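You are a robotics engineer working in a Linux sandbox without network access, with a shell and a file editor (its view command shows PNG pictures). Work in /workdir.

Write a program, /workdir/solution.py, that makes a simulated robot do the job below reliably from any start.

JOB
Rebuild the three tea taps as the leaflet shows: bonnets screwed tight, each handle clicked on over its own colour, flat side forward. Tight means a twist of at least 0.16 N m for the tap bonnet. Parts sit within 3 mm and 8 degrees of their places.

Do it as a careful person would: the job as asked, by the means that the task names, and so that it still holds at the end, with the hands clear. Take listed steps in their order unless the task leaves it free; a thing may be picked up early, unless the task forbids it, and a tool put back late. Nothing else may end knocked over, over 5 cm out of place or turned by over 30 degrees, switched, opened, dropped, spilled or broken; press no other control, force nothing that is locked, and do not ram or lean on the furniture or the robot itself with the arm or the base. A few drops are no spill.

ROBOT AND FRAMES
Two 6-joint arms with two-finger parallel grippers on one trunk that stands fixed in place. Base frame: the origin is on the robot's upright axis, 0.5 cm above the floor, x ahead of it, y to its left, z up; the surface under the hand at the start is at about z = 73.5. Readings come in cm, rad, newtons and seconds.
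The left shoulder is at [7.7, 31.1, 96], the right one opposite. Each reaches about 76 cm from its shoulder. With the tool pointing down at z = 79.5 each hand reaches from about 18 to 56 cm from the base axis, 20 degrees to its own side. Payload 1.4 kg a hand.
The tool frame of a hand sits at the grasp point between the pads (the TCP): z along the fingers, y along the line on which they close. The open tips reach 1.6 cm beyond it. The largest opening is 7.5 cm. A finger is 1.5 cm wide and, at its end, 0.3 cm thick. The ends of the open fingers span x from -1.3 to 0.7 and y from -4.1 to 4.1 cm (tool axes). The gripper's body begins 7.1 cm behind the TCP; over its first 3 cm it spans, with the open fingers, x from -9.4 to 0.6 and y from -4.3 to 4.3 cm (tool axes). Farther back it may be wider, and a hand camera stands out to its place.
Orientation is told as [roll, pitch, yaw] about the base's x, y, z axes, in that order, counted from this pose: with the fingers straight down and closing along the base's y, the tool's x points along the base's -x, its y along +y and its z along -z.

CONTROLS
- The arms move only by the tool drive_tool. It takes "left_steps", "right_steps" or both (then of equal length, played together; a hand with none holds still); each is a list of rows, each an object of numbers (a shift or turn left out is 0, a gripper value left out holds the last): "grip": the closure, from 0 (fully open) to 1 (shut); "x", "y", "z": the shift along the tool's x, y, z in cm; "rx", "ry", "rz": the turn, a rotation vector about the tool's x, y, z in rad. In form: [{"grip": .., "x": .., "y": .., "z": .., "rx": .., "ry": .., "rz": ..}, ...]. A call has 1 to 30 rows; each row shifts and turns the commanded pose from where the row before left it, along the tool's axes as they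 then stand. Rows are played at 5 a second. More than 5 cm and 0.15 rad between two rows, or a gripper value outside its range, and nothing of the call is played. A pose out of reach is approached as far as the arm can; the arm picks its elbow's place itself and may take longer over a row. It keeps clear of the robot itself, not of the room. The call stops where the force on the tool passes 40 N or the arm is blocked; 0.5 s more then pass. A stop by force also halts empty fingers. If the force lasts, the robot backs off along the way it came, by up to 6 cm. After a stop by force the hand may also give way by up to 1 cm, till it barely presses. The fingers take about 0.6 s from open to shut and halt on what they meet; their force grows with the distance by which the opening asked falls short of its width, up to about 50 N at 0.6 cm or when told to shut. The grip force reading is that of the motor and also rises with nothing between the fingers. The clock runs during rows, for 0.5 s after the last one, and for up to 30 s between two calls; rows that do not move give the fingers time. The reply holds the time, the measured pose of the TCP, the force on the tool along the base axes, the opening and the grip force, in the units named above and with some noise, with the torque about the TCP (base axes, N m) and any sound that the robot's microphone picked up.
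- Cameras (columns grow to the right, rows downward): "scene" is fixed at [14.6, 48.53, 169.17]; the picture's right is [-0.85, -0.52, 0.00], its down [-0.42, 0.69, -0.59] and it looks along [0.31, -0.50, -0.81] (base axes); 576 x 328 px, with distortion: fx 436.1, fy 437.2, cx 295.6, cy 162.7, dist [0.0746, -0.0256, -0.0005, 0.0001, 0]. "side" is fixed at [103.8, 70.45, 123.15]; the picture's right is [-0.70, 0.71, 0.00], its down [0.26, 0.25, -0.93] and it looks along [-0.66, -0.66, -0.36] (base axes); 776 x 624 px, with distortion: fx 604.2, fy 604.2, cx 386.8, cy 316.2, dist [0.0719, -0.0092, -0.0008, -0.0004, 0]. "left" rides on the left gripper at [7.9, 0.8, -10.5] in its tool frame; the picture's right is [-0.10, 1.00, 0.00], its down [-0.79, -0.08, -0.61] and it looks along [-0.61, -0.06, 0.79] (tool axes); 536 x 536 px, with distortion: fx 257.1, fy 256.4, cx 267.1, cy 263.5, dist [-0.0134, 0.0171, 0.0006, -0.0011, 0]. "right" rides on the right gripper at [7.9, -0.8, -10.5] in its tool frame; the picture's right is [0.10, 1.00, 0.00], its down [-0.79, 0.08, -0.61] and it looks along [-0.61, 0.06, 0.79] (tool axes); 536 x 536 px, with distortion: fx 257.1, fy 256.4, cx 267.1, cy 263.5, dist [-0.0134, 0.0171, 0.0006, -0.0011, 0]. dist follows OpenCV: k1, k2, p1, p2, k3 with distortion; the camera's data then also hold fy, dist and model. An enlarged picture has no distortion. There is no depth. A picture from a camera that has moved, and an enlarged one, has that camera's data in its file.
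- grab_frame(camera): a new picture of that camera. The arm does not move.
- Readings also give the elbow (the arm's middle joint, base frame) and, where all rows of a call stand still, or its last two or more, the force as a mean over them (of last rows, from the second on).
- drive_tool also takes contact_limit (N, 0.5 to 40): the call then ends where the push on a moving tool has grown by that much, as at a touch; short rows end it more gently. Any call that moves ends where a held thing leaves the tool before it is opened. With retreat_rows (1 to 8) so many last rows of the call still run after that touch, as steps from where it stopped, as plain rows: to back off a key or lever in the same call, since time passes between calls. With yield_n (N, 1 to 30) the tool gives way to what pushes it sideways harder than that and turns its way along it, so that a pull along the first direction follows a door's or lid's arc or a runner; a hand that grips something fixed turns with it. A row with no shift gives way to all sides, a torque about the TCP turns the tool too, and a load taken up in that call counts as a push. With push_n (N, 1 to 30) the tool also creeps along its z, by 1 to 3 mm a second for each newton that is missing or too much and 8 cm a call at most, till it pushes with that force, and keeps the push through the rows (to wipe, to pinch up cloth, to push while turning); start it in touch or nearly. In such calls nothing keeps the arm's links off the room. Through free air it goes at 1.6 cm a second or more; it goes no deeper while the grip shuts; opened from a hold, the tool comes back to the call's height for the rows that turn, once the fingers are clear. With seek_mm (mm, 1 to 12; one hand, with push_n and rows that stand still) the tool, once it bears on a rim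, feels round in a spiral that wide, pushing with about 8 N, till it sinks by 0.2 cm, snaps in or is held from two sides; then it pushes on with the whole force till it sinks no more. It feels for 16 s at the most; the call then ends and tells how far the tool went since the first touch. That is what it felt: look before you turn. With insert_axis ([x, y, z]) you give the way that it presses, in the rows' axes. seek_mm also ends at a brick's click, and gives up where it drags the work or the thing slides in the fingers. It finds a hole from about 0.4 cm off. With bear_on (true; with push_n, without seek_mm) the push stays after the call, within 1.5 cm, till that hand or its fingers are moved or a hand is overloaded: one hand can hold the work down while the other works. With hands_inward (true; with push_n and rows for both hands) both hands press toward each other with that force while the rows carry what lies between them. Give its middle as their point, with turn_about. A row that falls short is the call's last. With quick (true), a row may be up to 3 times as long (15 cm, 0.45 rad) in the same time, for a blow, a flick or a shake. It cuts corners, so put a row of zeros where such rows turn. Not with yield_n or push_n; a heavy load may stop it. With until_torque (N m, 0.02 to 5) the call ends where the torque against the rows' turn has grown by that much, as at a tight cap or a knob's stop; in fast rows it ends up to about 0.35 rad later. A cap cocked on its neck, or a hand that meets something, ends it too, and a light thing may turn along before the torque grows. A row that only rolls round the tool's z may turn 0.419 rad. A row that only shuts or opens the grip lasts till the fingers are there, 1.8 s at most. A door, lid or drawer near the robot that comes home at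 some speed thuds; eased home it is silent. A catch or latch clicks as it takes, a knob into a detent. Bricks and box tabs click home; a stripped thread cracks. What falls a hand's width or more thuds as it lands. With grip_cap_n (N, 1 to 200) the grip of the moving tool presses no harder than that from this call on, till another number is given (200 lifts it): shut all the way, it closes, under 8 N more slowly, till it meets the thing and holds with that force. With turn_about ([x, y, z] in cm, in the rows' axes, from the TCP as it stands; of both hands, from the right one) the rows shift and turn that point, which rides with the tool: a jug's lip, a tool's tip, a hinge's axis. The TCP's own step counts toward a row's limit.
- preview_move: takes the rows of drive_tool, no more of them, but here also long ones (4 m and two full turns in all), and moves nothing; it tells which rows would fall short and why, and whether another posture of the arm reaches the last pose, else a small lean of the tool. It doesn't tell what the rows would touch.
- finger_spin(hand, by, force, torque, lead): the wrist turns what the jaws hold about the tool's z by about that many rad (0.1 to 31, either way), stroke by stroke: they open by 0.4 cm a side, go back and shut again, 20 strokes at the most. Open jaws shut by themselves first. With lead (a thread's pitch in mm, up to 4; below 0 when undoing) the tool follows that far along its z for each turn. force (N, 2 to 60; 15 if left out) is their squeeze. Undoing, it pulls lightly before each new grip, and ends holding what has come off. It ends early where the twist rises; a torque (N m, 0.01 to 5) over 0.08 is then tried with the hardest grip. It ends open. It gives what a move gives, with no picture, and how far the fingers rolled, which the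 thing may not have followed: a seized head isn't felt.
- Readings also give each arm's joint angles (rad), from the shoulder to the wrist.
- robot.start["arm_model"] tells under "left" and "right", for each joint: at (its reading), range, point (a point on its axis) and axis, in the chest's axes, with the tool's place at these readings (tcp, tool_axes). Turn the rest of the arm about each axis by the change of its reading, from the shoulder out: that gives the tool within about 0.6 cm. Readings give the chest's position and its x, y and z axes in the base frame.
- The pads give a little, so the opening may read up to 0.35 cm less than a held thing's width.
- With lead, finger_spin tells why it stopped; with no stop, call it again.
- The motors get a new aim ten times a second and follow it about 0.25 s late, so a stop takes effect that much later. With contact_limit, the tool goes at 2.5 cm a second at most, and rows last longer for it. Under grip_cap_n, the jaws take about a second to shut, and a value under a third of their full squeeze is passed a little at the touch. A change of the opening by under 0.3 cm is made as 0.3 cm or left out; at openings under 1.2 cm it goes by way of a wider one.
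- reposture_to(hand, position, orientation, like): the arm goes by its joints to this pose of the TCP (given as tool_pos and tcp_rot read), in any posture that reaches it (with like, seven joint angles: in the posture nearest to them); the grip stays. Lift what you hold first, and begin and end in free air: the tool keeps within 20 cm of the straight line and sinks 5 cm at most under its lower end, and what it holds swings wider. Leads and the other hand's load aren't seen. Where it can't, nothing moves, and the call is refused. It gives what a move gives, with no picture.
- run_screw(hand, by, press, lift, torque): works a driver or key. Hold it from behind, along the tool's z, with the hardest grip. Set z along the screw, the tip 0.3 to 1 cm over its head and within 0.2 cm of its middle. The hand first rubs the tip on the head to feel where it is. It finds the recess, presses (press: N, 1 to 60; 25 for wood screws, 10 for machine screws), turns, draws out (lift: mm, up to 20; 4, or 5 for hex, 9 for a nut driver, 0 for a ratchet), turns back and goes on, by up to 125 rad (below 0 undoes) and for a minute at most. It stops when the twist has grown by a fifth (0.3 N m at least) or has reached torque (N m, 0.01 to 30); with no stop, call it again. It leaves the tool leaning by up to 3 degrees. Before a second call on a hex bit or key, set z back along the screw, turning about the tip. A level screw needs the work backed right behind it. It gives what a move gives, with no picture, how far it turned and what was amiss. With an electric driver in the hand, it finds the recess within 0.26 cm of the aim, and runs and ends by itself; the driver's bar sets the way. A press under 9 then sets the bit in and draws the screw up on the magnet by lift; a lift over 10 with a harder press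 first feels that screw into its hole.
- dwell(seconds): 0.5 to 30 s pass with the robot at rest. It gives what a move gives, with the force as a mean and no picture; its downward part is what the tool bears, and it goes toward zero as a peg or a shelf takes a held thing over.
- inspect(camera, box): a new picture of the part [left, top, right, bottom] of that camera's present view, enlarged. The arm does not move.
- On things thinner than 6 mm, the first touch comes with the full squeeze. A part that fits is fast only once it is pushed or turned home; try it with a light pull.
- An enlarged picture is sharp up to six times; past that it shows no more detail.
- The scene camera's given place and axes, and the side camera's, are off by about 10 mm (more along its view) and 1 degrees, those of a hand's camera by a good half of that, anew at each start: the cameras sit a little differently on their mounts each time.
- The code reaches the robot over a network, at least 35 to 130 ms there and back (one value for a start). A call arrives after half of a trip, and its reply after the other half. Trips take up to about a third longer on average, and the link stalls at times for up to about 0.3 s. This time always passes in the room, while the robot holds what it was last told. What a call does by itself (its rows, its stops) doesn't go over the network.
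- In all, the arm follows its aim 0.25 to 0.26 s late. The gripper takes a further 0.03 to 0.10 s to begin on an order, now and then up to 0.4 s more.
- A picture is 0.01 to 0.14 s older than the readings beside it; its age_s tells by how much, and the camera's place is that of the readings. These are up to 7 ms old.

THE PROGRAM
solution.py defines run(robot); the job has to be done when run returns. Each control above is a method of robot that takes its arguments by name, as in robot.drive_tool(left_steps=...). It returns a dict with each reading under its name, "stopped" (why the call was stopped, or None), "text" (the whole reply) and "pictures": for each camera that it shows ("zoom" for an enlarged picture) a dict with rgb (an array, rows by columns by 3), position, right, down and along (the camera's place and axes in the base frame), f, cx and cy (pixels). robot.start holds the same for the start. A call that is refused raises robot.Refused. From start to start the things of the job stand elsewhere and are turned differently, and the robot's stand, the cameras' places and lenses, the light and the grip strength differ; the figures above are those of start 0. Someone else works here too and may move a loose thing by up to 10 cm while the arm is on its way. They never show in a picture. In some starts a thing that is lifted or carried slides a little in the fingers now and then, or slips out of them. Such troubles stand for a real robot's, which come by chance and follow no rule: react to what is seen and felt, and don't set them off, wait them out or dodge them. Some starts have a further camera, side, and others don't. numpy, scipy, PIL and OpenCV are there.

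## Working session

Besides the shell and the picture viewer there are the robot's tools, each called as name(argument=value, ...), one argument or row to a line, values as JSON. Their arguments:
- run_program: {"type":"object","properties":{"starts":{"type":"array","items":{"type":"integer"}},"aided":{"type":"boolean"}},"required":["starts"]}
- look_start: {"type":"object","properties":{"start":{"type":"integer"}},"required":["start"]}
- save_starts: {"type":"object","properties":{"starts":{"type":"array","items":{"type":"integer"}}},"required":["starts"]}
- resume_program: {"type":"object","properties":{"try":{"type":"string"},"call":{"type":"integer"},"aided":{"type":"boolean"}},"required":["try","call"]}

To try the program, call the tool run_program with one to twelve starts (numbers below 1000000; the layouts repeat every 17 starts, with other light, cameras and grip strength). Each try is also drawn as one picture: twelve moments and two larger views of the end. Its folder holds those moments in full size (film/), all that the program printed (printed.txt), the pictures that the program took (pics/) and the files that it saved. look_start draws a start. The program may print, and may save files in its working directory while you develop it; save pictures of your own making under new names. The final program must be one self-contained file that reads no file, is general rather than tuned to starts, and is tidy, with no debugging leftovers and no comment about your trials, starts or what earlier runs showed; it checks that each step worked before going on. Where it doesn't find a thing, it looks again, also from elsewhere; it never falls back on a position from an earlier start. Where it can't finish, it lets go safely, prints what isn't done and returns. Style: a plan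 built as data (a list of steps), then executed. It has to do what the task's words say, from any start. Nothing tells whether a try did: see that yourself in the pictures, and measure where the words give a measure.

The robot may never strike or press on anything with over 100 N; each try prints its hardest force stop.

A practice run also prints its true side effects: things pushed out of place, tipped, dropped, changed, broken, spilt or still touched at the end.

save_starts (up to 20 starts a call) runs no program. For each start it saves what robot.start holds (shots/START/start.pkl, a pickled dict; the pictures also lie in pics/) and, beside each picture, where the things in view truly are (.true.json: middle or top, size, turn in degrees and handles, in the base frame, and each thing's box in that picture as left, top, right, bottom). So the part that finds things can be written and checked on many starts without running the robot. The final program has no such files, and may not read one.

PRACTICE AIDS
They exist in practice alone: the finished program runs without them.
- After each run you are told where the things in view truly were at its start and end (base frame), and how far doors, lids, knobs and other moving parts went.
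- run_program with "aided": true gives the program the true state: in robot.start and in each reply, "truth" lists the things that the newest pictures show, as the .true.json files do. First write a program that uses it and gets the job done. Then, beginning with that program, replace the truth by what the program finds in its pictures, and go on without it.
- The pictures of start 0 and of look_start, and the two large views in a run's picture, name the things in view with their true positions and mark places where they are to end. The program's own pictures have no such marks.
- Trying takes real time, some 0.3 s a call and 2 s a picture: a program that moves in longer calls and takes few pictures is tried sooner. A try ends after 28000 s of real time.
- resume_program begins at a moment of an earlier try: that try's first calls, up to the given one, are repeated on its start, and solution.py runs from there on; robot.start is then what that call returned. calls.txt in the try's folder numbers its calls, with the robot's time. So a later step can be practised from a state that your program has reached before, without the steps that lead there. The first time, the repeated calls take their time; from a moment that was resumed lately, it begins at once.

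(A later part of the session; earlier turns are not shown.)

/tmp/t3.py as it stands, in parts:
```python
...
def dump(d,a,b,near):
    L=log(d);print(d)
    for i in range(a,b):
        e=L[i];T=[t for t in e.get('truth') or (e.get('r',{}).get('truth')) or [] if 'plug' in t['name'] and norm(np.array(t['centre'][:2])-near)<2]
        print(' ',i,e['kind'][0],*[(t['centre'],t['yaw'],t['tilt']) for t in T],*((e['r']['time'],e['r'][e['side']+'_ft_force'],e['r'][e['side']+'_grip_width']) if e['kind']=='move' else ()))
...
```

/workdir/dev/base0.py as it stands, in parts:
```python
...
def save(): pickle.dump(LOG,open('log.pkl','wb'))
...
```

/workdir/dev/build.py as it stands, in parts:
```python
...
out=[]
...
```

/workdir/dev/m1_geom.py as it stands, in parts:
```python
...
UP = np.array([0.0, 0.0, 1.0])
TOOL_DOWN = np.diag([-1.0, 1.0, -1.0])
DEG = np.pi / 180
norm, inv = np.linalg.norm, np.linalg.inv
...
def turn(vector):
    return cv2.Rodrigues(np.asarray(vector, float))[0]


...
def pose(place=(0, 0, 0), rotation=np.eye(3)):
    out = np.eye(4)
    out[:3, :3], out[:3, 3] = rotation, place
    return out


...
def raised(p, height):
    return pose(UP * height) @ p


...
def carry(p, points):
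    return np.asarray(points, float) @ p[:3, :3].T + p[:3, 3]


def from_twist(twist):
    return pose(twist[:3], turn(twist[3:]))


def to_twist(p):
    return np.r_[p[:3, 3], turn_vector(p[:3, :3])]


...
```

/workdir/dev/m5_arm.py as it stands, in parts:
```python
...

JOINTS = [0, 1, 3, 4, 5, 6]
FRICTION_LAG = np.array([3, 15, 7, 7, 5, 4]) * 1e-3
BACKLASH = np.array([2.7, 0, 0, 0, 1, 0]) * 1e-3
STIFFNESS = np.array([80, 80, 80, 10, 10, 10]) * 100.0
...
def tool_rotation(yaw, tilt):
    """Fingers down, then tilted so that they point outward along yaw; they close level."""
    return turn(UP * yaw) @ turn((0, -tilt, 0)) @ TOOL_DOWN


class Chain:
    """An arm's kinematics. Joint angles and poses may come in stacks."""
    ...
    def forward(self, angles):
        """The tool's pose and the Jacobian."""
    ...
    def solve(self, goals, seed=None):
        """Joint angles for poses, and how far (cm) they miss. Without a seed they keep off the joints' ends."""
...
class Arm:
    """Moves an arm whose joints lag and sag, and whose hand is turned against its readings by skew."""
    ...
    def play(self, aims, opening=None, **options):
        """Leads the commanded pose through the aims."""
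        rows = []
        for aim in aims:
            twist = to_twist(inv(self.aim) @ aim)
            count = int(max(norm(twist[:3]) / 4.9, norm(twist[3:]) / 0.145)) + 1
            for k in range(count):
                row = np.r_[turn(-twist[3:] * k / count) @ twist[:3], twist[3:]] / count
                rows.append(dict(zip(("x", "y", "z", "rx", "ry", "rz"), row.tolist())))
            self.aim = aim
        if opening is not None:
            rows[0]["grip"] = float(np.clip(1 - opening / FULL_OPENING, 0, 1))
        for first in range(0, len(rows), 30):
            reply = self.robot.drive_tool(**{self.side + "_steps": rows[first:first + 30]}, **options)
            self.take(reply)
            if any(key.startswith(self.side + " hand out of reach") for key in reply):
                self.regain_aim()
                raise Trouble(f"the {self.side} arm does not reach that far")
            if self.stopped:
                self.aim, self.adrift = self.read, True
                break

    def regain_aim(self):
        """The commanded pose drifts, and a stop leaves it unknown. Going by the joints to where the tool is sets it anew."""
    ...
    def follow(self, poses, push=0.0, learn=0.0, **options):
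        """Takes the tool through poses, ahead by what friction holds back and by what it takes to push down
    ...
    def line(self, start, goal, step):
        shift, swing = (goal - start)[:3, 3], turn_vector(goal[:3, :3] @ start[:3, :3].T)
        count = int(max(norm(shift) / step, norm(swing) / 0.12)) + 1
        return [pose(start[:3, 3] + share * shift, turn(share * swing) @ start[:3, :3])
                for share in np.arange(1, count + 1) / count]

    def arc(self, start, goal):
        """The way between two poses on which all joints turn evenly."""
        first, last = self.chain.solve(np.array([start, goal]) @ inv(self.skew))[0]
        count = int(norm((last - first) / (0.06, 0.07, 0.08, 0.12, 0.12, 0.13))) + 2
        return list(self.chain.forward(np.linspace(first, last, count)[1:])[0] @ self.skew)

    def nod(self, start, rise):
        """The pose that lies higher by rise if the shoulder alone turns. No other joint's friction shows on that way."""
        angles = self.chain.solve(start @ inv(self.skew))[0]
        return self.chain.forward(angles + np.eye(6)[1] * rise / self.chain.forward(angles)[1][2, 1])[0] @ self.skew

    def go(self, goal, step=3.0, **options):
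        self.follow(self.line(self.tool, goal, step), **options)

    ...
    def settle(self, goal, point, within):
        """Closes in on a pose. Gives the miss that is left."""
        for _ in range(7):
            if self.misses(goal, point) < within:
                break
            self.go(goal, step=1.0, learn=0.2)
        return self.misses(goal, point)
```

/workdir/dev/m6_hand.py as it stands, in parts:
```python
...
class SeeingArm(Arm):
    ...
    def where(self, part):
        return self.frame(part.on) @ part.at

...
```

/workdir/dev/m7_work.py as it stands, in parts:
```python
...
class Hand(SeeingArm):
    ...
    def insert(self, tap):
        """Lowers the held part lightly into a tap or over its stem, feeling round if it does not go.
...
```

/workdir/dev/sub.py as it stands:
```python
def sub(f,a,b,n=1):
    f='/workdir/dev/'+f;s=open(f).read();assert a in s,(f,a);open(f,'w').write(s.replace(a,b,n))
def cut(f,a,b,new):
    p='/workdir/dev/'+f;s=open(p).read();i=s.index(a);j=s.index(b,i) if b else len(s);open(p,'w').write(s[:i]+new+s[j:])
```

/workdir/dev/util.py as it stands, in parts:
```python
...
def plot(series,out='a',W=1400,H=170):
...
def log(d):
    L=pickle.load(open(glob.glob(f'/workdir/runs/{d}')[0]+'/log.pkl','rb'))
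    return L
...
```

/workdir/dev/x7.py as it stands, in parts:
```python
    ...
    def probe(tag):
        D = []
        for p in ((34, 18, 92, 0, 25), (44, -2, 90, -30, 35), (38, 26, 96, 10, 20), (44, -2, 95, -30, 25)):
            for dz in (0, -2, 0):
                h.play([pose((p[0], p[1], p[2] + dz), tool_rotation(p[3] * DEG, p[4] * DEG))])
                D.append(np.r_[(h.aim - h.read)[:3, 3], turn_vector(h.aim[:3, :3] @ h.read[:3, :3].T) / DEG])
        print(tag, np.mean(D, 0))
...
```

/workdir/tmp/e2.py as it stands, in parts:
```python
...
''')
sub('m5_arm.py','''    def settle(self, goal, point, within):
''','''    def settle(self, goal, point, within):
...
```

```bash
cd /workdir && export OMP_NUM_THREADS=1; grep -n "def plot" -A16 dev/util.py; cat > dev/fr.py <<'EOF'
"""fr.py GLOB: table of joint commands and responses"""
import sys;sys.path.insert(0,'/workdir/dev')
from v import *
from m5_arm import Chain,JOINTS
import pickle
R=[]
for d in sorted(sum([glob.glob('/workdir/runs/'+g) for g in sys.argv[1:]],[])):
    L=log(d.split('/')[-1]);st=pickle.loads(pickle.load(open(d+'/snaps.pkl','rb'))[0])[3]
    tag={}
    for l in open(d+'/out.txt'):
        w=l.split()
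        if w and w[0] in('lower','push','tw','dip','REGAIN'): tag[int(w[1])]=w[0]
    for side in('left','right'):
        c=Chain(st,side);I=[i for i,e in enumerate(L) if e['kind']=='move' and e['side']==side]
        q=np.array([L[i]['q'] for i in I]);aim=np.array([L[i]['aim'] for i in I])
        rd=np.array([pose(L[i]['r'][side+'_tool_pos'],Rotation.from_euler('xyz',L[i]['r'][side+'_tcp_rot']).as_matrix()@TOOL_DOWN) for i in I])
        m=np.array([c.solve(a,b)[0] for a,b in zip(rd,q)]);cmd=np.array([c.solve(a,b)[0] for a,b in zip(aim,q)])
        T=np.array([tag.get(i,'') for i in I])
        for k in np.where(T=='REGAIN')[0]: cmd[k]=m[k-1]
        R.append(dict(run=d[-3:],side=side,I=np.array(I),q=m,raw=np.array([np.array(L[i]['r'][side+'_joint angles'])[JOINTS] for i in I]),cmd=cmd,tag=T,t=np.array([L[i]['r']['time'] for i in I]),sag=np.array([L[i]['sag'] for i in I]),pos=rd[:,:3,3],w=np.array([L[i]['r'][side+'_grip_width'] for i in I])))
pickle.dump(R,open('/workdir/tmp/fr.pkl','wb'))
EOF
python3 dev/fr.py '032*'; python3 -c "import matplotlib" 
```

```text
26:def plot(series,out='a',W=1400,H=170):
27-    ims=[]
28-    for S in series:
29-        im=np.full((H,W,3),255,np.uint8);lo=min(np.min(s) for s in S);hi=max(np.max(s) for s in S)+1e-9
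30-        Y=lambda s:H-8-(np.array(s)-lo)/(hi-lo)*(H-16)
31-        cv2.line(im,(0,int(Y(0))),(W,int(Y(0))),(200,200,200));cv2.line(im,(0,H-1),(W,H-1),(0,0,0))
32-        for s,c in zip(S,[(0,0,255),(255,0,0),(0,160,0),(0,0,0)]):
33-            p=np.c_[np.linspace(50,W-5,len(s)),Y(s)].astype(np.int32);cv2.polylines(im,[p],False,c,1,cv2.LINE_AA)
34-            for q in p: cv2.circle(im,tuple(q.tolist()),2,c,-1)
35-        cv2.putText(im,'%.3g'%hi,(0,14),0,.4,(0,0,0));cv2.putText(im,'%.3g'%lo,(0,H-6),0,.4,(0,0,0));ims.append(im)
36-    Image.fromarray(np.vstack(ims)).save(f'/workdir/tmp/{out}.png')
37-def log(d):
38-    L=pickle.load(open(glob.glob(f'/workdir/runs/{d}')[0]+'/log.pkl','rb'))
39-    return L
40-def rgb(e):
41-    r=e['pic']['rgb'];return r if r.ndim==3 else cv2.imdecode(r,1)
42-def view(e):Traceback (most recent call last):
  File "<string>", line 1, in <module>
    import matplotlib
ModuleNotFoundError: No module named 'matplotlib'
```

```bash
cd /workdir && export OMP_NUM_THREADS=1; cat > dev/fr2.py <<'EOF'
import pickle,numpy as np,cv2,sys
from PIL import Image
R=pickle.load(open('/workdir/tmp/fr.pkl','rb'))
def scat(x,y,c,lim=30,S=330,t=''):
    im=np.full((S,S,3),255,np.uint8);f=lambda v:int((v/lim+1)*S/2)
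    for g in range(-30,31,10): cv2.line(im,(f(g),0),(f(g),S),(225,225,225) if g else (150,150,150));cv2.line(im,(0,f(g)),(S,f(g)),(225,225,225) if g else (150,150,150))
    for a,b,k in zip(x,y,c): cv2.circle(im,(f(a),f(-b)),1,(220,0,0) if k>0 else (0,0,220) if k<0 else (0,160,0),-1)
    cv2.putText(im,t,(3,14),0,.5,(0,0,0));return im
rows=[]
for r in [R[0],R[6],R[16]]:
    q,cmd=r['q']*1e3,r['cmd']*1e3;dq=np.diff(q,axis=0);e=cmd[1:]-q[:-1];dc=np.diff(cmd,axis=0)
    ok=(abs(dq).max(1)<45)&np.isin(r['tag'][1:],['','dip'])&np.isin(r['tag'][:-1],['','dip'])&(r['pos'][1:,2]>84)&(abs(np.diff(r['w']))<.1)&(r['I'][1:]<640)
    rows.append(np.hstack([scat(e[ok,j],dq[ok,j],np.round(dc[ok,j]),t='%s j%d'%(r['run'],j)) for j in (0,1,2,3,4)]))
Image.fromarray(np.vstack(rows)).save('/workdir/tmp/a.png')
EOF
python3 dev/fr2.py
```

```text
(no output)
```

View /workdir/tmp/a.png

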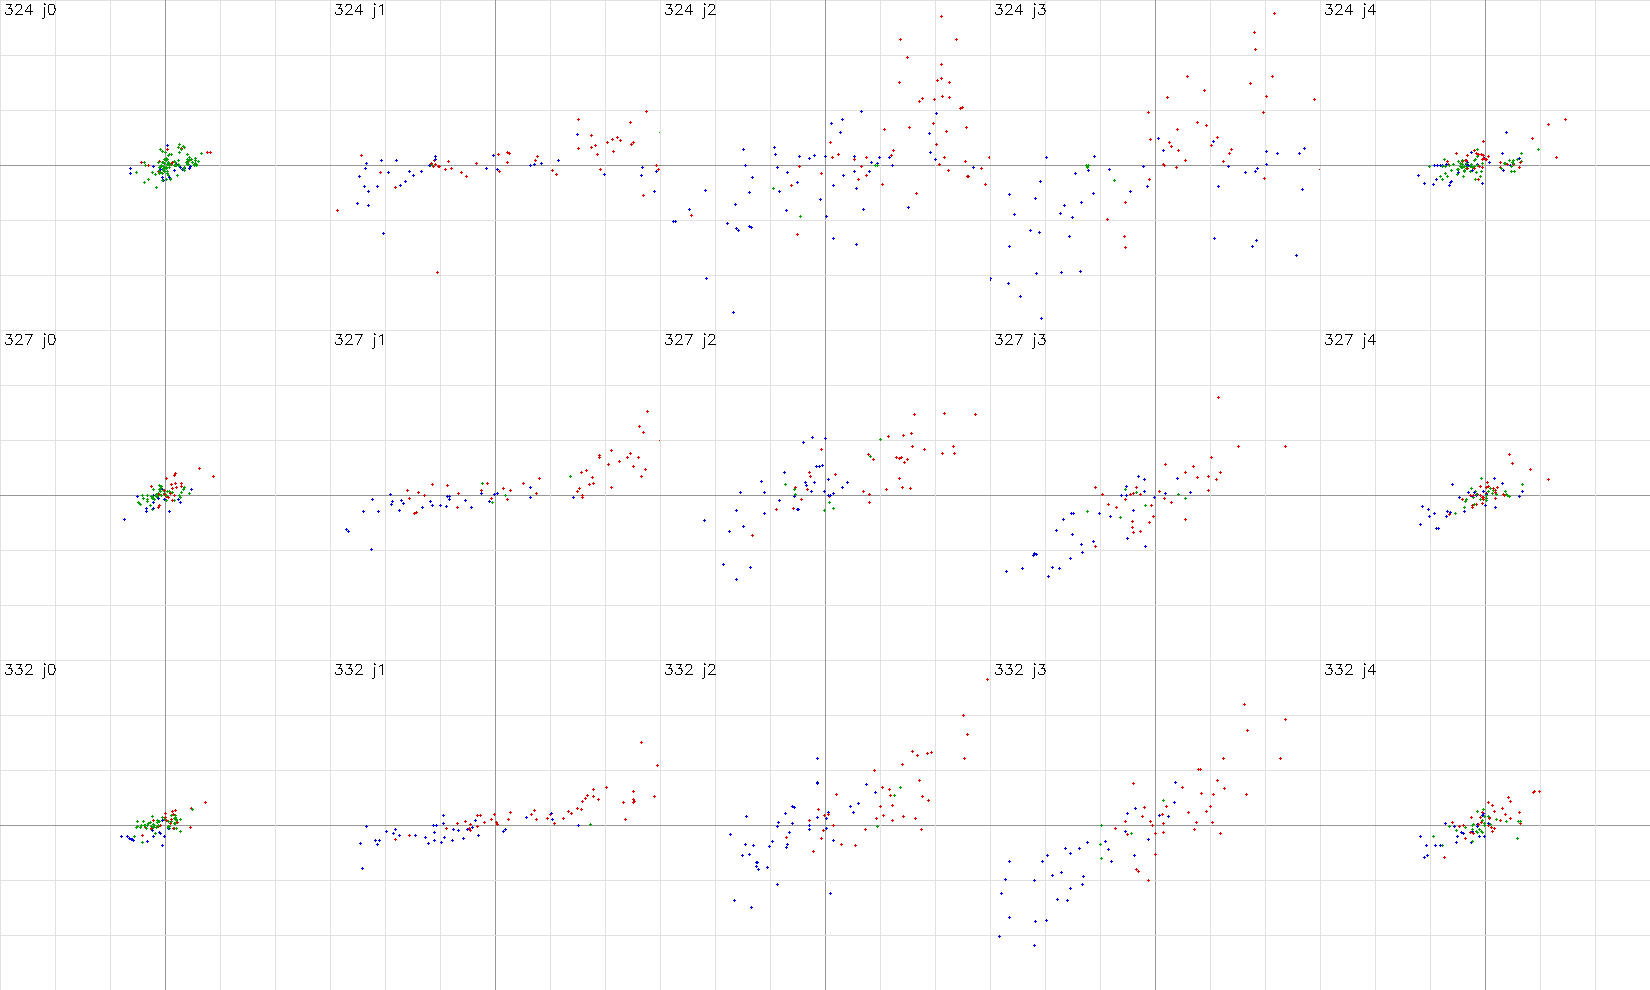

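```bash
cd /workdir && export OMP_NUM_THREADS=1; cat > dev/fr3.py <<'EOF'
import pickle,numpy as np
np.set_printoptions(precision=2,suppress=True,linewidth=220)
R=pickle.load(open('/workdir/tmp/fr.pkl','rb'))
D=[];G=[]
for n,r in enumerate(R):
    if r['side']!='left': continue
    q,cmd=r['q']*1e3,r['cmd']*1e3;k=np.arange(3,len(q));seg=np.cumsum(r['tag']=='REGAIN')
    dq=q[k]-q[k-1];ok=(abs(dq).max(1)<45)&np.isin(r['tag'][k],['','dip'])&np.isin(r['tag'][k-1],['','dip'])&(r['pos'][k,2]>84)&(abs(r['w'][k]-r['w'][k-1])<.1)&(abs(q[k-1]-q[k-2]).max(1)<45)
    k=k[ok];D.append(np.stack([q[k]-q[k-1],cmd[k]-q[k-1],cmd[k-1]-q[k-1],q[k-1]-q[k-2],cmd[k-2]-q[k-2],(r['raw'][k]-r['raw'][k-1])*1e3],1));G+=list(n*1000+seg[k])
D=np.concatenate(D);G=np.array(G);print(len(D),len(set(G)))
print('ik-raw',(D[:,0]-D[:,5]).std(0))
dz=lambda e,w:np.sign(e)*np.maximum(abs(e)-w,0)
res=[]
for j in range(6):
    W=[3,18,7,7,5,4]
    for name,X in dict(own=np.c_[D[:,1,j],dz(D[:,1,j],W[j])],hist=np.c_[D[:,1,j],dz(D[:,1,j],W[j]),D[:,2:5,j]],all=np.c_[D[:,1],dz(D[:,1],np.array(W)),D[:,2]]).items():
        X=np.c_[X,np.ones(len(X))];b=np.linalg.lstsq(X,D[:,0,j],rcond=None)[0];e=D[:,0,j]-X@b
        print(j,name,'%.2f'%e.std(),b)
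        if name=='own': res.append(e)
res=np.array(res);print(np.corrcoef(res));s=G[1:]==G[:-1];print('lag1',[round(np.corrcoef(e[1:][s],e[:-1][s])[0,1],2) for e in res])
EOF
python3 dev/fr3.py
```

```text
1533 169
ik-raw [0.84 1.29 2.2  1.96 1.26 1.09]
0 own 1.20 [0.17 0.08 0.04]
0 hist 0.99 [ 0.4   0.05 -0.15 -0.15 -0.15  0.02]
0 all 1.04 [ 0.46  0.01 -0.01 -0.01  0.03 -0.01 -0.   -0.01  0.02  0.01 -0.02 -0.02 -0.33 -0.    0.    0.   -0.    0.    0.01]
1 own 2.88 [0.15 0.04 0.5 ]
1 hist 2.62 [ 0.19  0.12 -0.07  0.18 -0.06  0.26]
1 all 2.42 [-0.04  0.13 -0.04 -0.02  0.03 -0.05  0.11  0.36 -0.11 -0.09 -0.08  0.08  0.   -0.04  0.01 -0.07  0.04 -0.02  0.18]
2 own 4.62 [0.18 0.26 0.5 ]
2 hist 4.48 [ 0.25  0.26 -0.06  0.12 -0.11  0.45]
2 all 4.27 [-0.07  0.07  0.26  0.21  0.01  0.11  0.06 -0.13  0.29 -0.22 -0.08 -0.02  0.08 -0.05 -0.14 -0.17 -0.04 -0.09  0.44]
3 own 5.44 [ 0.46  0.02 -0.44]
3 hist 4.79 [ 0.56  0.06 -0.24  0.08 -0.13 -0.61]
3 all 4.36 [-0.01 -0.07 -0.1   0.31  0.04 -0.15  0.07 -0.22 -0.11  0.22 -0.04 -0.06 -0.03  0.04  0.03 -0.14  0.03  0.12 -0.15]
4 own 1.58 [0.14 0.38 0.04]
4 hist 1.43 [ 0.23  0.34 -0.08 -0.12 -0.06  0.02]
4 all 1.45 [-0.05  0.   -0.01 -0.02  0.33  0.01 -0.    0.01  0.02  0.02  0.28 -0.07  0.05  0.   -0.01  0.   -0.21  0.    0.02]
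5 own 1.32 [ 0.1   0.22 -0.06]
5 hist 1.26 [ 0.16  0.23 -0.04 -0.09 -0.05 -0.  ]
5 all 1.25 [-0.05  0.   -0.   -0.    0.07  0.2  -0.02 -0.01  0.02  0.01 -0.02  0.24 -0.01 -0.   -0.01 -0.01 -0.01 -0.12 -0.05]
[[ 1.    0.03  0.   -0.01  0.47  0.27]
 [ 0.03  1.   -0.24  0.46 -0.04  0.08]
 [ 0.   -0.24  1.   -0.46  0.02  0.01]
 [-0.01  0.46 -0.46  1.   -0.07  0.1 ]
 [ 0.47 -0.04  0.02 -0.07  1.    0.4 ]
 [ 0.27  0.08  0.01  0.1   0.4   1.  ]]
lag1 [np.float64(-0.11), np.float64(0.21), np.float64(0.08), np.float64(0.18), np.float64(-0.2), np.float64(-0.18)]
```

```bash
cd /workdir && cat > dev/x10.py <<'EOF'
# experiment: what the jitter is made of
def run(robot):
    arm = Arm(robot, 'left'); out = {}
    start = pose((50, 0, 92), tool_rotation(-35 * DEG, 33 * DEG))
    arm.follow(arm.arc(arm.tool, start)); arm.regain_aim()
    def rec(name): out.setdefault(name, []).append((arm.chain.solve(arm.aim)[0], arm.chain.solve(arm.read)[0], arm.chain.forward(arm.angles)[1].T @ np.r_[arm.force / 100, arm.torque], arm.read[:3, 3], arm.force))
    for k in range(12): arm.play([arm.aim]); rec('zero')
    for k in range(25): arm.play([raised(arm.aim, 0.002 * (-1) ** k)]); rec('tiny')
    for k in range(25): arm.play([raised(arm.aim, 0.05 * (-1) ** k)]); rec('small')
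    for j in (1, 2, 3):
        arm.regain_aim(); q = arm.chain.solve(arm.aim)[0]
        for d in np.r_[1:16, 14:-8:-1] * 0.003: arm.play([arm.chain.forward(q + np.eye(6)[j] * d)[0]]); rec('ramp%d' % j)
    arm.regain_aim()
    for k in range(8): arm.play([arm.aim @ pose((0, 0.004 * (n + 1), 0)) for n in range(30)]); rec('round')
    arm.regain_aim()
    for k in range(8): arm.play([arm.aim @ pose(rotation=turn((0, 0, 0.0004 * (n + 1)))) for n in range(30)]); rec('roundr')
    _pk.dump(out, open('probe.pkl', 'wb'))
EOF
python3 dev/build.py x10.py
```

```text
(no output)
```

run_program(
  starts=[324],
  aided=true,
)

```text
start 324: the program ran to its end; ended at 247 s after 196 calls; force stops 0; side effects: none; picture: runs/035_start324/film.png
truly, at the start (base frame, cm): rubber seat plug middle [46.1, 24.6, 76.5], turned -95.0 degrees; white stem middle [52.1, 24.1, 77.1], turned -95.0 degrees; steel spring middle [58.0, 23.5, 76.5], turned -95.0 degrees; rubber seat plug middle [45.6, 19.2, 76.5], turned -95.0 degrees; white stem middle [51.5, 18.6, 77.1], turned -95.0 degrees; steel spring middle [57.5, 18.0, 76.5], turned -95.0 degrees; rubber seat plug middle [45.0, 13.7, 76.5], turned -95.0 degrees; white stem middle [51.0, 13.1, 77.1], turned -95.0 degrees; steel spring middle [57.0, 12.6, 76.5], turned -95.0 degrees; tap bonnet middle [39.4, -31.0, 76.6], turned -115.0 degrees; red tap handle middle [45.7, -40.0, 78.3], turned -115.0 degrees; tap bonnet middle [37.1, -36.0, 76.6], turned -115.0 degrees; yellow tap handle middle [43.3, -45.0, 78.3], turned -115.0 degrees; tap bonnet middle [34.7, -41.0, 76.6], turned -115.0 degrees; green tap handle middle [48.0, -35.0, 78.3], turned -115.0 degrees; kitchen roll middle [66.3, 40.0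, 85.8], turned -97.0 degrees
truly, at the end (base frame, cm): rubber seat plug middle [46.1, 24.6, 76.5], turned -95.0 degrees; white stem middle [52.1, 24.1, 77.1], turned -95.0 degrees; steel spring middle [58.0, 23.5, 76.5], turned -95.0 degrees; rubber seat plug middle [45.6, 19.2, 76.5], turned -95.0 degrees; white stem middle [51.5, 18.6, 77.1], turned -95.0 degrees; steel spring middle [57.5, 18.0, 76.5], turned -95.0 degrees; rubber seat plug middle [45.0, 13.7, 76.5], turned -95.0 degrees; white stem middle [51.0, 13.1, 77.1], turned -95.0 degrees; steel spring middle [57.0, 12.6, 76.5], turned -95.0 degrees; tap bonnet middle [39.4, -31.0, 76.6], turned -115.0 degrees; red tap handle middle [45.7, -40.0, 78.3], turned -115.0 degrees; tap bonnet middle [37.1, -36.0, 76.6], turned -115.0 degrees; yellow tap handle middle [43.3, -45.0, 78.3], turned -115.0 degrees; tap bonnet middle [34.7, -41.0, 76.6], turned -115.0 degrees; green tap handle middle [48.0, -35.0, 78.3], turned -115.0 degrees; blue drain board middle [51.5, 18.6, 74.9], turned -95.0 degrees
```

```bash
cd /workdir && python3 dev/build.py dev; cat > /tmp/p.py <<'EOF'
import sys;sys.path.insert(0,'/workdir/dev')
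from util import *
np.set_printoptions(precision=2,suppress=True,linewidth=220)
O=pickle.load(open(sorted(glob.glob('/workdir/runs/*/probe.pkl'))[-1],'rb'));K=np.array([80,80,80,10,10,10]);S=[]
for n,v in O.items():
    c,q,t,p,f=(np.array(x) for x in zip(*v));c=c*1e3;q=q*1e3;t=t/K*1e3
    if n[:4]!='ramp': print(n,'dq',np.diff(q,axis=0).std(0),'tau',t.std(0),'F',f.std(0),'pos',p.std(0),'c-q',(c-q)[-1])
    else:
        j=int(n[-1]);S.append([c[:,j]-q[0,j],q[:,j]-q[0,j],-t[:,j],c[:,j]-q[:,j]]);S.append([q[:,k]-q[0,k] for k in (1,2,3) if k!=j])
plot(S,W=1000,H=150)
EOF
python3 /tmp/p.py
```

```text
zero dq [0. 0. 0. 0. 0. 0.] tau [ 3.32  2.74  2.29 13.34  8.2   2.99] F [0.57 0.53 0.43] pos [0. 0. 0.] c-q [ 1.33  2.84 -3.84  2.94  3.27  1.95]
tiny dq [0. 0. 0. 0. 0. 0.] tau [ 3.18  2.73  2.43 12.43  8.56  2.52] F [0.53 0.44 0.43] pos [0. 0. 0.] c-q [ 1.33  2.83 -3.91  3.01  3.27  1.95]
small dq [0.55 0.62 1.19 1.15 0.34 0.49] tau [ 2.87  3.18  3.2  16.61  6.86  2.82] F [0.64 0.5  0.48] pos [0.01 0.02 0.01] c-q [ 1.63  1.24 -3.25  3.94  3.97  3.04]
round dq [0. 0. 0. 0. 0. 0.] tau [4.23 2.71 1.58 8.11 9.79 2.88] F [0.59 0.43 0.46] pos [0. 0. 0.] c-q [-19.25   2.22  -4.01   3.01  -9.93 -15.84]
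roundr dq [0.41 0.62 1.69 1.29 1.06 4.79] tau [ 3.8   4.05  6.33 36.52  9.84  3.27] F [1.18 1.04 0.57] pos [0.05 0.06 0.05] c-q [  5.64  -2.4    1.53  -6.58   2.83 -16.92]
```

View /workdir/tmp/a.png

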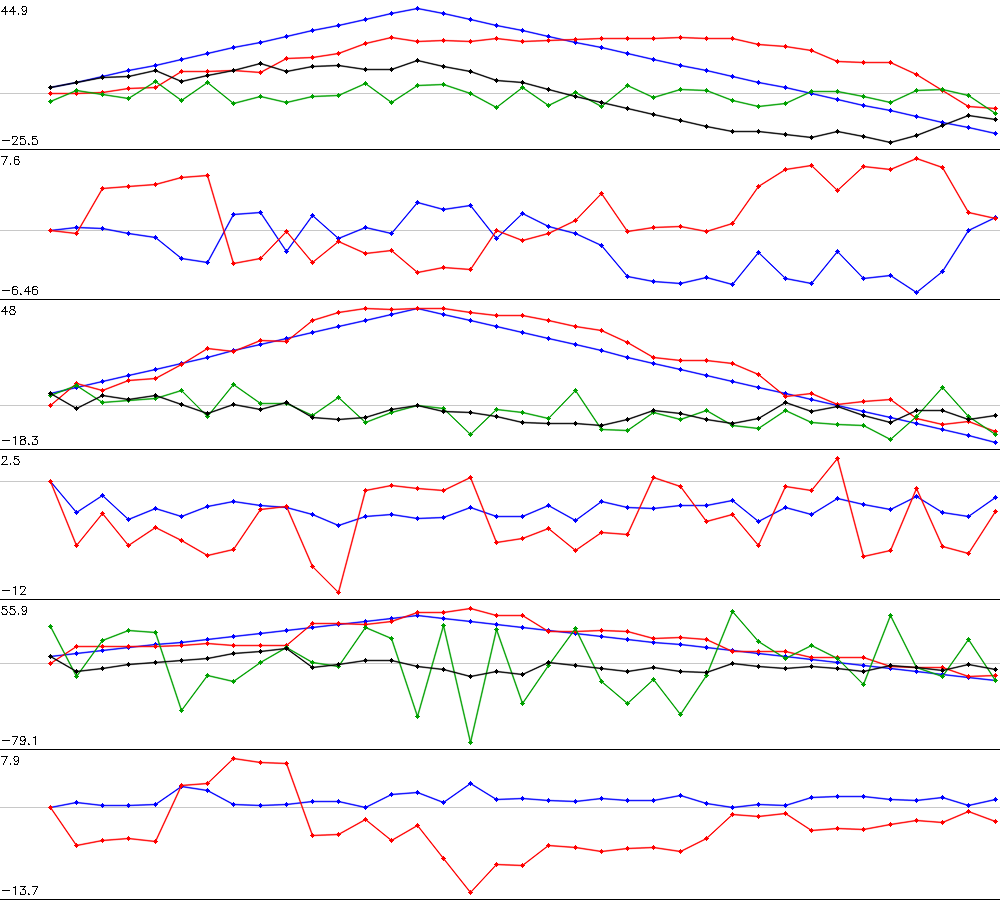

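```bash
cd /workdir && cat > dev/x10.py <<'EOF'
# experiment: what the jitter is made of
def run(robot):
    arm = Arm(robot, 'left'); out = {}
    start = pose((50, 0, 92), tool_rotation(-35 * DEG, 33 * DEG))
    arm.follow(arm.arc(arm.tool, start)); arm.regain_aim()
    def rec(name): out.setdefault(name, []).append((arm.chain.solve(arm.aim)[0], arm.chain.solve(arm.read)[0], to_twist(inv(arm.aim) @ arm.read), arm.read[:3, 3], arm.force))
    for s in (0.006, 0.014, 0.026):
        arm.regain_aim()
        for k in range(5): arm.play([arm.aim @ pose((0, s * (n + 1), 0)) for n in range(30)]); rec('round%g' % s)
    for s in (0.02, 0.05, 0.1, 0.2):
        arm.regain_aim()
        for k in range(16): arm.play([raised(arm.aim, s * (-1) ** k)]); rec('alt%g' % s)
    for s in (0.02, 0.05, 0.1):
        arm.regain_aim()
        for k in range(12): arm.play([raised(arm.aim, s * (n % 2)) for n in range(1, 9)]); rec('alt8x%g' % s)
    for s in (0.0005, 0.001, 0.003):
        arm.regain_aim()
        for k in range(16): arm.play([arm.aim @ pose(rotation=turn((0, 0, s * (-1) ** k)))]); rec('altr%g' % s)
    for n in (1, 3, 6, 12, 24):
        arm.go(raised(start, 2)); arm.regain_aim(); arm.play([raised(arm.aim, -2.5)])
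        for k in range(14): arm.play([raised(arm.aim, -0.3 * (i + 1) / n) for i in range(n)]); rec('down%d' % n)
    _pk.dump(out, open('probe.pkl', 'wb'))
EOF
python3 dev/build.py x10.py
```

```text
(no output)
```

run_program(
  starts=[324],
  aided=true,
)

```text
start 324: the program ran to its end; ended at 458 s after 263 calls; force stops 0; side effects: none; picture: runs/036_start324/film.png
truly, at the start (base frame, cm): rubber seat plug middle [46.1, 24.6, 76.5], turned -95.0 degrees; white stem middle [52.1, 24.1, 77.1], turned -95.0 degrees; steel spring middle [58.0, 23.5, 76.5], turned -95.0 degrees; rubber seat plug middle [45.6, 19.2, 76.5], turned -95.0 degrees; white stem middle [51.5, 18.6, 77.1], turned -95.0 degrees; steel spring middle [57.5, 18.0, 76.5], turned -95.0 degrees; rubber seat plug middle [45.0, 13.7, 76.5], turned -95.0 degrees; white stem middle [51.0, 13.1, 77.1], turned -95.0 degrees; steel spring middle [57.0, 12.6, 76.5], turned -95.0 degrees; tap bonnet middle [39.4, -31.0, 76.6], turned -115.0 degrees; red tap handle middle [45.7, -40.0, 78.3], turned -115.0 degrees; tap bonnet middle [37.1, -36.0, 76.6], turned -115.0 degrees; yellow tap handle middle [43.3, -45.0, 78.3], turned -115.0 degrees; tap bonnet middle [34.7, -41.0, 76.6], turned -115.0 degrees; green tap handle middle [48.0, -35.0, 78.3], turned -115.0 degrees; kitchen roll middle [66.3, 40.0, 85.8], turned -97.0 degrees
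truly, at the end (base frame, cm): rubber seat plug middle [46.1, 24.6, 76.5], turned -95.0 degrees; white stem middle [52.1, 24.1, 77.1], turned -95.0 degrees; steel spring middle [58.0, 23.5, 76.5], turned -95.0 degrees; rubber seat plug middle [45.6, 19.2, 76.5], turned -95.0 degrees; white stem middle [51.5, 18.6, 77.1], turned -95.0 degrees; steel spring middle [57.5, 18.0, 76.5], turned -95.0 degrees; rubber seat plug middle [45.0, 13.7, 76.5], turned -95.0 degrees; white stem middle [51.0, 13.1, 77.1], turned -95.0 degrees; steel spring middle [57.0, 12.6, 76.5], turned -95.0 degrees; tap bonnet middle [39.4, -31.0, 76.6], turned -115.0 degrees; red tap handle middle [45.7, -40.0, 78.3], turned -115.0 degrees; tap bonnet middle [37.1, -36.0, 76.6], turned -115.0 degrees; yellow tap handle middle [43.3, -45.0, 78.3], turned -115.0 degrees; tap bonnet middle [34.7, -41.0, 76.6], turned -115.0 degrees; green tap handle middle [48.0, -35.0, 78.3], turned -115.0 degrees; blue drain board middle [51.5, 18.6, 74.9], turned -95.0 degrees
```

```bash
cd /workdir && python3 dev/build.py dev; cat > /tmp/p.py <<'EOF'
import sys;sys.path.insert(0,'/workdir/dev')
from util import *
np.set_printoptions(precision=2,suppress=True,linewidth=220)
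O=pickle.load(open(sorted(glob.glob('/workdir/runs/*/probe.pkl'))[-1],'rb'))
for n,v in O.items():
    c,q,t,p,f=(np.array(x) for x in zip(*v));c=c*1e3;q=q*1e3;rad=p@[.82,-.57,0]
    if n[:5]=='round': print(n,t[:,1])
    else: print(n,'dq',np.diff(q,axis=0).std(0),'radial %.3f z %.3f'%(np.diff(rad).std(),np.diff(p[:,2]).std()), (rad-rad[0]) if n[:4]=='down' else '')
EOF
python3 /tmp/p.py
```

```text
round0.006 [-0.03  0.04  0.19  0.33  0.46]
round0.014 [-0.38 -0.45 -0.54 -0.67 -0.75]
round0.026 [-0.14  0.02  0.19  0.27  0.36]
alt0.02 dq [0.16 0.1  0.08 0.09 0.08 0.13] radial 0.002 z 0.004 
alt0.05 dq [0.4  0.55 1.13 0.99 0.54 0.48] radial 0.008 z 0.009 
alt0.1 dq [0.24 0.27 0.55 0.46 0.71 0.79] radial 0.004 z 0.008 
alt0.2 dq [0.41 0.25 0.44 0.41 0.35 0.5 ] radial 0.004 z 0.010 
alt8x0.02 dq [0.5  0.38 1.39 0.82 0.57 0.59] radial 0.016 z 0.028 
alt8x0.05 dq [0.31 0.14 0.28 0.2  0.17 0.26] radial 0.004 z 0.004 
alt8x0.1 dq [0.4  0.64 1.34 1.32 1.63 1.6 ] radial 0.005 z 0.010 
altr0.0005 dq [0.48 0.53 0.83 0.76 0.37 0.5 ] radial 0.007 z 0.013 
altr0.001 dq [0.4  0.19 0.54 0.39 0.23 0.37] radial 0.002 z 0.008 
altr0.003 dq [0. 0. 0. 0. 0. 0.] radial 0.000 z 0.000 
down1 dq [1.26 1.73 3.08 3.15 0.49 0.74] radial 0.046 z 0.131 [ 0.   -0.04  0.01  0.02  0.03  0.06 -0.01  0.05  0.01  0.02  0.02  0.06  0.1   0.01]
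down3 dq [0.96 1.51 3.13 2.95 1.4  1.06] radial 0.060 z 0.099 [0.   0.06 0.05 0.22 0.22 0.17 0.15 0.13 0.21 0.17 0.15 0.19 0.2  0.26]
down6 dq [0.86 1.58 4.18 3.4  1.98 1.05] radial 0.052 z 0.121 [ 0.    0.02  0.07  0.04  0.06  0.03 -0.05 -0.06  0.   -0.12 -0.15 -0.1  -0.16 -0.16]
down12 dq [0.75 1.61 3.31 2.72 0.93 0.64] radial 0.037 z 0.061 [ 0.   -0.01 -0.01  0.1   0.11  0.2   0.24  0.25  0.28  0.28  0.34  0.32  0.38  0.45]
down24 dq [0.8  0.92 3.35 2.28 0.51 0.81] radial 0.056 z 0.096 [ 0.    0.01 -0.14 -0.27 -0.29 -0.42 -0.44 -0.47 -0.65 -0.69 -0.73 -0.81 -0.89 -0.97]
```

```bash
cd /workdir; cat > /tmp/p.py <<'EOF'
import sys;sys.path.insert(0,'/workdir/dev')
from util import *
np.set_printoptions(precision=1,suppress=True,linewidth=220)
O=pickle.load(open('/workdir/runs/035_start324/probe.pkl','rb'));L=log('035_start324')
for n,i0 in (('ramp2',103),('ramp3',141)):
  c,q,t,p,f=(np.array(x) for x in zip(*O[n]))
  for k in range(16):
    e=L[i0+k];r=e['r'];raw=np.array(r['left_joint angles'])[[0,1,3,4,5,6]]
    ea=Rotation.from_matrix(e['aim'][:3,:3]@TOOL_DOWN).as_euler('xyz')
    print(((c[k]-c[0])*1e3)[1:4].round(),((q[k]-c[0])*1e3)[1:4].round(),((raw-c[0])*1e3)[1:4].round(),'aim',(e['aim'][:3,3]*10),ea*1e3,'read',np.array(r['left_tool_pos'])*10,(np.array(r['left_tcp_rot'])*1e3).round())
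  print()
EOF
python3 /tmp/p.py
```

```text
Traceback (most recent call last):
  File "/tmp/p.py", line 9, in <module>
    ea=Rotation.from_matrix(e['aim'][:3,:3]@TOOL_DOWN).as_euler('xyz')
       ^^^^^^^^
NameError: name 'Rotation' is not defined
```

```bash
cd /workdir && sed -i 's/^from util import \*/from v import */' /tmp/p.py; sed -i "s/('ramp2',103),('ramp3',141)/('ramp2',103),('ramp3',141)/" /tmp/p.py; python3 /tmp/p.py
```

```text
[0. 0. 0.] [ 2. -6.  3.] [ 1. -1. -2.] aim [495.7   0.1 918.7] [  -5. -571. -612.] read [496.5   0.1 919.4] [  -5. -572. -613.]
[0. 3. 0.] [-2.  5. -4.] [-1.  3. -4.] aim [495.1   0.5 917.6] [  -5.1 -568.  -612. ] read [495.6   0.3 918.2] [  -5. -572. -613.]
[0. 6. 0.] [ 0.  1. -1.] [ 1.  3. -4.] aim [494.5   1.  916.6] [  -5.1 -565.  -611.9] read [495.9   0.8 918.1] [  -5. -570. -611.]
[0. 9. 0.] [-2.  6. -4.] [-1.  3. -2.] aim [493.8   1.4 915.6] [  -5.2 -562.  -611.9] read [495.1   0.3 918. ] [  -5. -571. -613.]
[ 0. 12.  0.] [-1.  7. -2.] [-1.  6. -2.] aim [493.2   1.8 914.6] [  -5.2 -559.  -611.9] read [494.6   0.8 916.9] [  -6. -567. -613.]
[ 0. 15.  0.] [-2. 15. -4.] [-1. 12. -2.] aim [492.6   2.2 913.5] [  -5.2 -556.  -611.9] read [493.5   1.8 915. ] [  -5. -562. -613.]
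[ 0. 18.  0.] [-1. 22. -5.] [ 1. 22. -6.] aim [492.    2.7 912.5] [  -5.3 -553.  -611.8] read [492.4   3.  912. ] [  -5. -555. -613.]
[ 0. 21.  0.] [-0. 21. -4.] [-1. 22. -7.] aim [491.3   3.1 911.5] [  -5.3 -550.  -611.8] read [492.7   3.2 912.1] [  -5. -555. -611.]
[ 0. 24.  0.] [-1. 26. -0.] [-1. 26. -2.] aim [490.7   3.5 910.5] [  -5.4 -547.  -611.8] read [491.1   4.9 910.2] [  -5. -546. -611.]
[ 0. 27.  0.] [-1. 26.  0.] [-1. 26. -2.] aim [490.1   4.  909.5] [  -5.4 -544.  -611.8] read [490.6   4.2 910.3] [  -5. -546. -613.]
[ 0. 30.  0.] [-2. 36. -6.] [-1. 34. -7.] aim [489.4   4.4 908.5] [  -5.4 -541.  -611.8] read [489.3   4.3 907.8] [  -5. -543. -613.]
[ 0. 33.  0.] [-3. 40. -9.] [-1. 36. -7.] aim [488.8   4.8 907.4] [  -5.5 -538.  -611.7] read [489.3   4.9 907.3] [  -5. -543. -613.]
[ 0. 36.  0.] [-2. 42.  2.] [ 1. 38.  5.] aim [488.1   5.3 906.4] [  -5.5 -535.  -611.7] read [486.8   6.7 905.2] [  -5. -529. -613.]
[ 0. 39.  0.] [-2. 41.  2.] [-1. 38.  3.] aim [487.5   5.7 905.4] [  -5.6 -532.  -611.7] read [487.    6.9 905.3] [  -5. -529. -613.]
[ 0. 42.  0.] [-2. 42.  2.] [-1. 40.  3.] aim [486.9   6.2 904.4] [  -5.6 -529.  -611.7] read [486.8   6.8 905.3] [  -5. -529. -613.]
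[ 0. 39.  0.] [-2. 42.  2.] [ 1. 38.  3.] aim [487.5   5.7 905.4] [  -5.6 -532.  -611.7] read [486.7   6.6 905.2] [  -5. -529. -613.]

[0. 0. 0.] [-2.  4. -7.] [-1.  3. -6.] aim [499.   -2.  924.8] [  -4. -587. -613.] read [499.6  -2.4 925.2] [  -3. -592. -613.]
[ 0. -0.  3.] [-1. -3. 11.] [ 1. -4. 12.] aim [498.5  -1.6 924.5] [  -4.1 -584.  -613. ] read [498.   -0.4 925.3] [  -3. -580. -613.]
[ 0. -0.  6.] [-2. -2. 11.] [ 1. -4. 12.] aim [497.9  -1.3 924.2] [  -4.1 -581.  -612.9] read [497.6  -0.8 925.3] [  -3. -580. -613.]
[ 0. -0.  9.] [-2. -1. 10.] [ 1. -4. 12.] aim [497.4  -0.9 923.9] [  -4.2 -578.  -612.9] read [497.6  -0.8 925.2] [  -3. -580. -613.]
[ 0. -0. 12.] [-2. -2. 11.] [ 1. -4. 12.] aim [496.8  -0.5 923.7] [  -4.2 -575.  -612.9] read [497.9  -0.4 925.3] [  -3. -580. -613.]
[ 0. -0. 15.] [ 1.  7. 12.] [ 1. 10. 10.] aim [496.3  -0.1 923.4] [  -4.3 -572.  -612.9] read [495.7   0.9 920.6] [  -5. -567. -612.]
[ 0. -0. 18.] [ 1.  7. 13.] [ 1. 10. 12.] aim [495.7   0.3 923.1] [  -4.3 -569.  -612.8] read [495.2   0.8 920.7] [  -5. -566. -612.]
[ 0. -0. 21.] [-2. 11. 11.] [ 1. 10. 13.] aim [495.1   0.7 922.8] [  -4.4 -566.  -612.8] read [494.8   1.1 920.6] [  -5. -566. -612.]
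[ 0. -0. 24.] [-2. 11. 12.] [-1. 10. 13.] aim [494.6   1.  922.6] [  -4.4 -563.  -612.8] read [494.8   1.1 920.8] [  -5. -566. -612.]
[ 0. -0. 27.] [-2. 11. 12.] [-1. 10. 13.] aim [494.    1.4 922.3] [  -4.5 -560.  -612.8] read [495.1   1.5 920.8] [  -5. -566. -612.]
[ 0. -0. 30.] [-1. -1. 34.] [ 1. -2. 34.] aim [493.4   1.8 922. ] [  -4.5 -557.  -612.7] read [493.    2.3 922.5] [  -4. -555. -613.]
[ 0. -0. 33.] [-1. -1. 34.] [ 1. -2. 34.] aim [492.9   2.2 921.7] [  -4.5 -554.  -612.7] read [492.9   2.2 922.5] [  -5. -555. -613.]
[ 0. -0. 36.] [-2.  2. 33.] [-1. -1. 34.] aim [492.3   2.6 921.5] [  -4.6 -551.  -612.7] read [492.7   2.3 922.3] [  -5. -555. -613.]
[ 0. -0. 39.] [ 0. -2. 36.] [ 1. -1. 34.] aim [491.8   3.  921.2] [  -4.6 -548.  -612.7] read [492.7   2.3 922.1] [  -5. -553. -613.]
[ 0. -0. 42.] [ 0.  1. 45.] [ 1.  1. 43.] aim [491.2   3.4 921. ] [  -4.7 -545.  -612.6] read [490.5   3.9 920.3] [  -5. -541. -612.]
[ 0. -0. 39.] [-1. -5. 45.] [ 1. -6. 47.] aim [491.8   3.  921.2] [  -4.6 -548.  -612.7] read [491.3   2.6 922.9] [  -5. -548. -615.]
```

```bash
cd /workdir && grep -n "def from_twist" -B1 -A8 dev/m1_geom.py; cat > /tmp/e.py <<'EOF'
import sys;sys.path.insert(0,'dev')
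from sub import *
cut('m5_arm.py','        """Leads the commanded pose through','        if opening is not None','''        """Leads the commanded pose through the aims, in rows of whole hundredths of a centimetre and a degree."""
        rows = []
        for aim in aims:
            twist = to_twist(inv(self.aim) @ aim)
            for left in range(int(max(norm(twist[:3]) / 4.9, norm(twist[3:]) / 0.145)) + 1, 0, -1):
                row = np.round(to_twist(inv(self.aim) @ aim) / left / ROW_GRAIN) * ROW_GRAIN
                rows.append(dict(zip(("x", "y", "z", "rx", "ry", "rz"), row.tolist())))
                self.aim = self.aim @ from_twist(row)
''')
sub('m5_arm.py','JOINTS = [0, 1, 3, 4, 5, 6]\n','JOINTS = [0, 1, 3, 4, 5, 6]\nROW_GRAIN = np.repeat([0.01, 0.01 * DEG], 3)\n')
EOF
python3 /tmp/e.py; cat > dev/x10.py <<'EOF'
# experiment: ways of sinking
def run(robot):
    arm = Arm(robot, 'left'); out = {}; rng = np.random.default_rng(int(abs(robot.start['left_tool_pos'][0]) * 1000))
    P = np.array([0.75, 0, 2.5])
    def miss(goal): return carry(goal, P) - carry(arm.tool, P)
    for n in range(24):
        y = rng.uniform(-14, 12); yaw = np.arctan2(y - 30, 44)
        goal = pose((50, y, 89.5), tool_rotation(yaw + rng.uniform(-.2, .2), rng.uniform(23, 43) * DEG))
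        arm.follow(arm.arc(arm.tool, raised(goal, 6)) + arm.line(raised(goal, 6), raised(goal, 3), 2), learn=0.3)
        mode = n % 4; T = []
        def rec(): T.append(-miss(goal) @ turn(UP * yaw)); return T[-1][2] > -2.0 and len(T) < 40
        if mode == 0:
            arm.settle(raised(goal, 0.45), P, 0.1); arm.settle(arm.nod(goal, 0.35), P, 0.1); rec()
            arm.follow([arm.nod(arm.tool, (raised(goal, -0.3) - arm.tool)[2, 3])])
            while rec(): arm.follow([raised(goal, T[-1][2] - 0.3)])
        else:
            arm.settle(raised(goal, 2.4), P, 0.12)
            arm.go(raised(goal, 1.8), step=0.3)
            gain, step = ((0.5, 0.25), (0.8, 0.25), (0.5, 0.14))[mode - 1]
            while rec(): arm.play([pose(gain * miss(goal) * (1, 1, 0) - step * UP) @ arm.aim])
        out.setdefault(mode, []).append(np.array(T))
    _pk.dump(out, open('probe.pkl', 'wb'))
EOF
python3 dev/build.py x10.py; cat > dev/sink.py <<'EOF'
import sys,glob,pickle,numpy as np
np.set_printoptions(precision=3,suppress=True,linewidth=200)
O={}
for f in glob.glob('/workdir/runs/'+sys.argv[1]+'/probe.pkl'):
    for m,v in pickle.load(open(f,'rb')).items(): O.setdefault(m,[]).extend(v)
for m,V in sorted(O.items()):
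    C=[];A=[];D=[]
    for T in V:
        k=np.argmax(T[:,2]<0);s=T[k-1,2]/(T[k-1,2]-T[k,2]);C.append([T[k-1]+s*(T[k]-T[k-1]),T[k-1] if np.hypot(*T[k-1,:2])>np.hypot(*T[k,:2]) else T[k]]);A+=list(T[k:]);D+=list(np.diff(T[k:,2]))
    C=np.array(C);A=np.array(A)
    print(m,len(V),'calls %.0f'%np.mean([len(T) for T in V]),'cross',C[:,0,:2].mean(0),C[:,0,:2].std(0),'worst',np.sort(np.hypot(*C[:,1,:2].T))[::-1][:6].round(2),'after',A.mean(0),A.std(0),'dz sd %.2f'%np.std(D))
EOF
```

```text
59-
60:def from_twist(twist):
61-    return pose(twist[:3], turn(twist[3:]))
62-
63-
64-def to_twist(p):
65-    return np.r_[p[:3, 3], turn_vector(p[:3, :3])]
66-
67-
68-def yaw_of(p):
```

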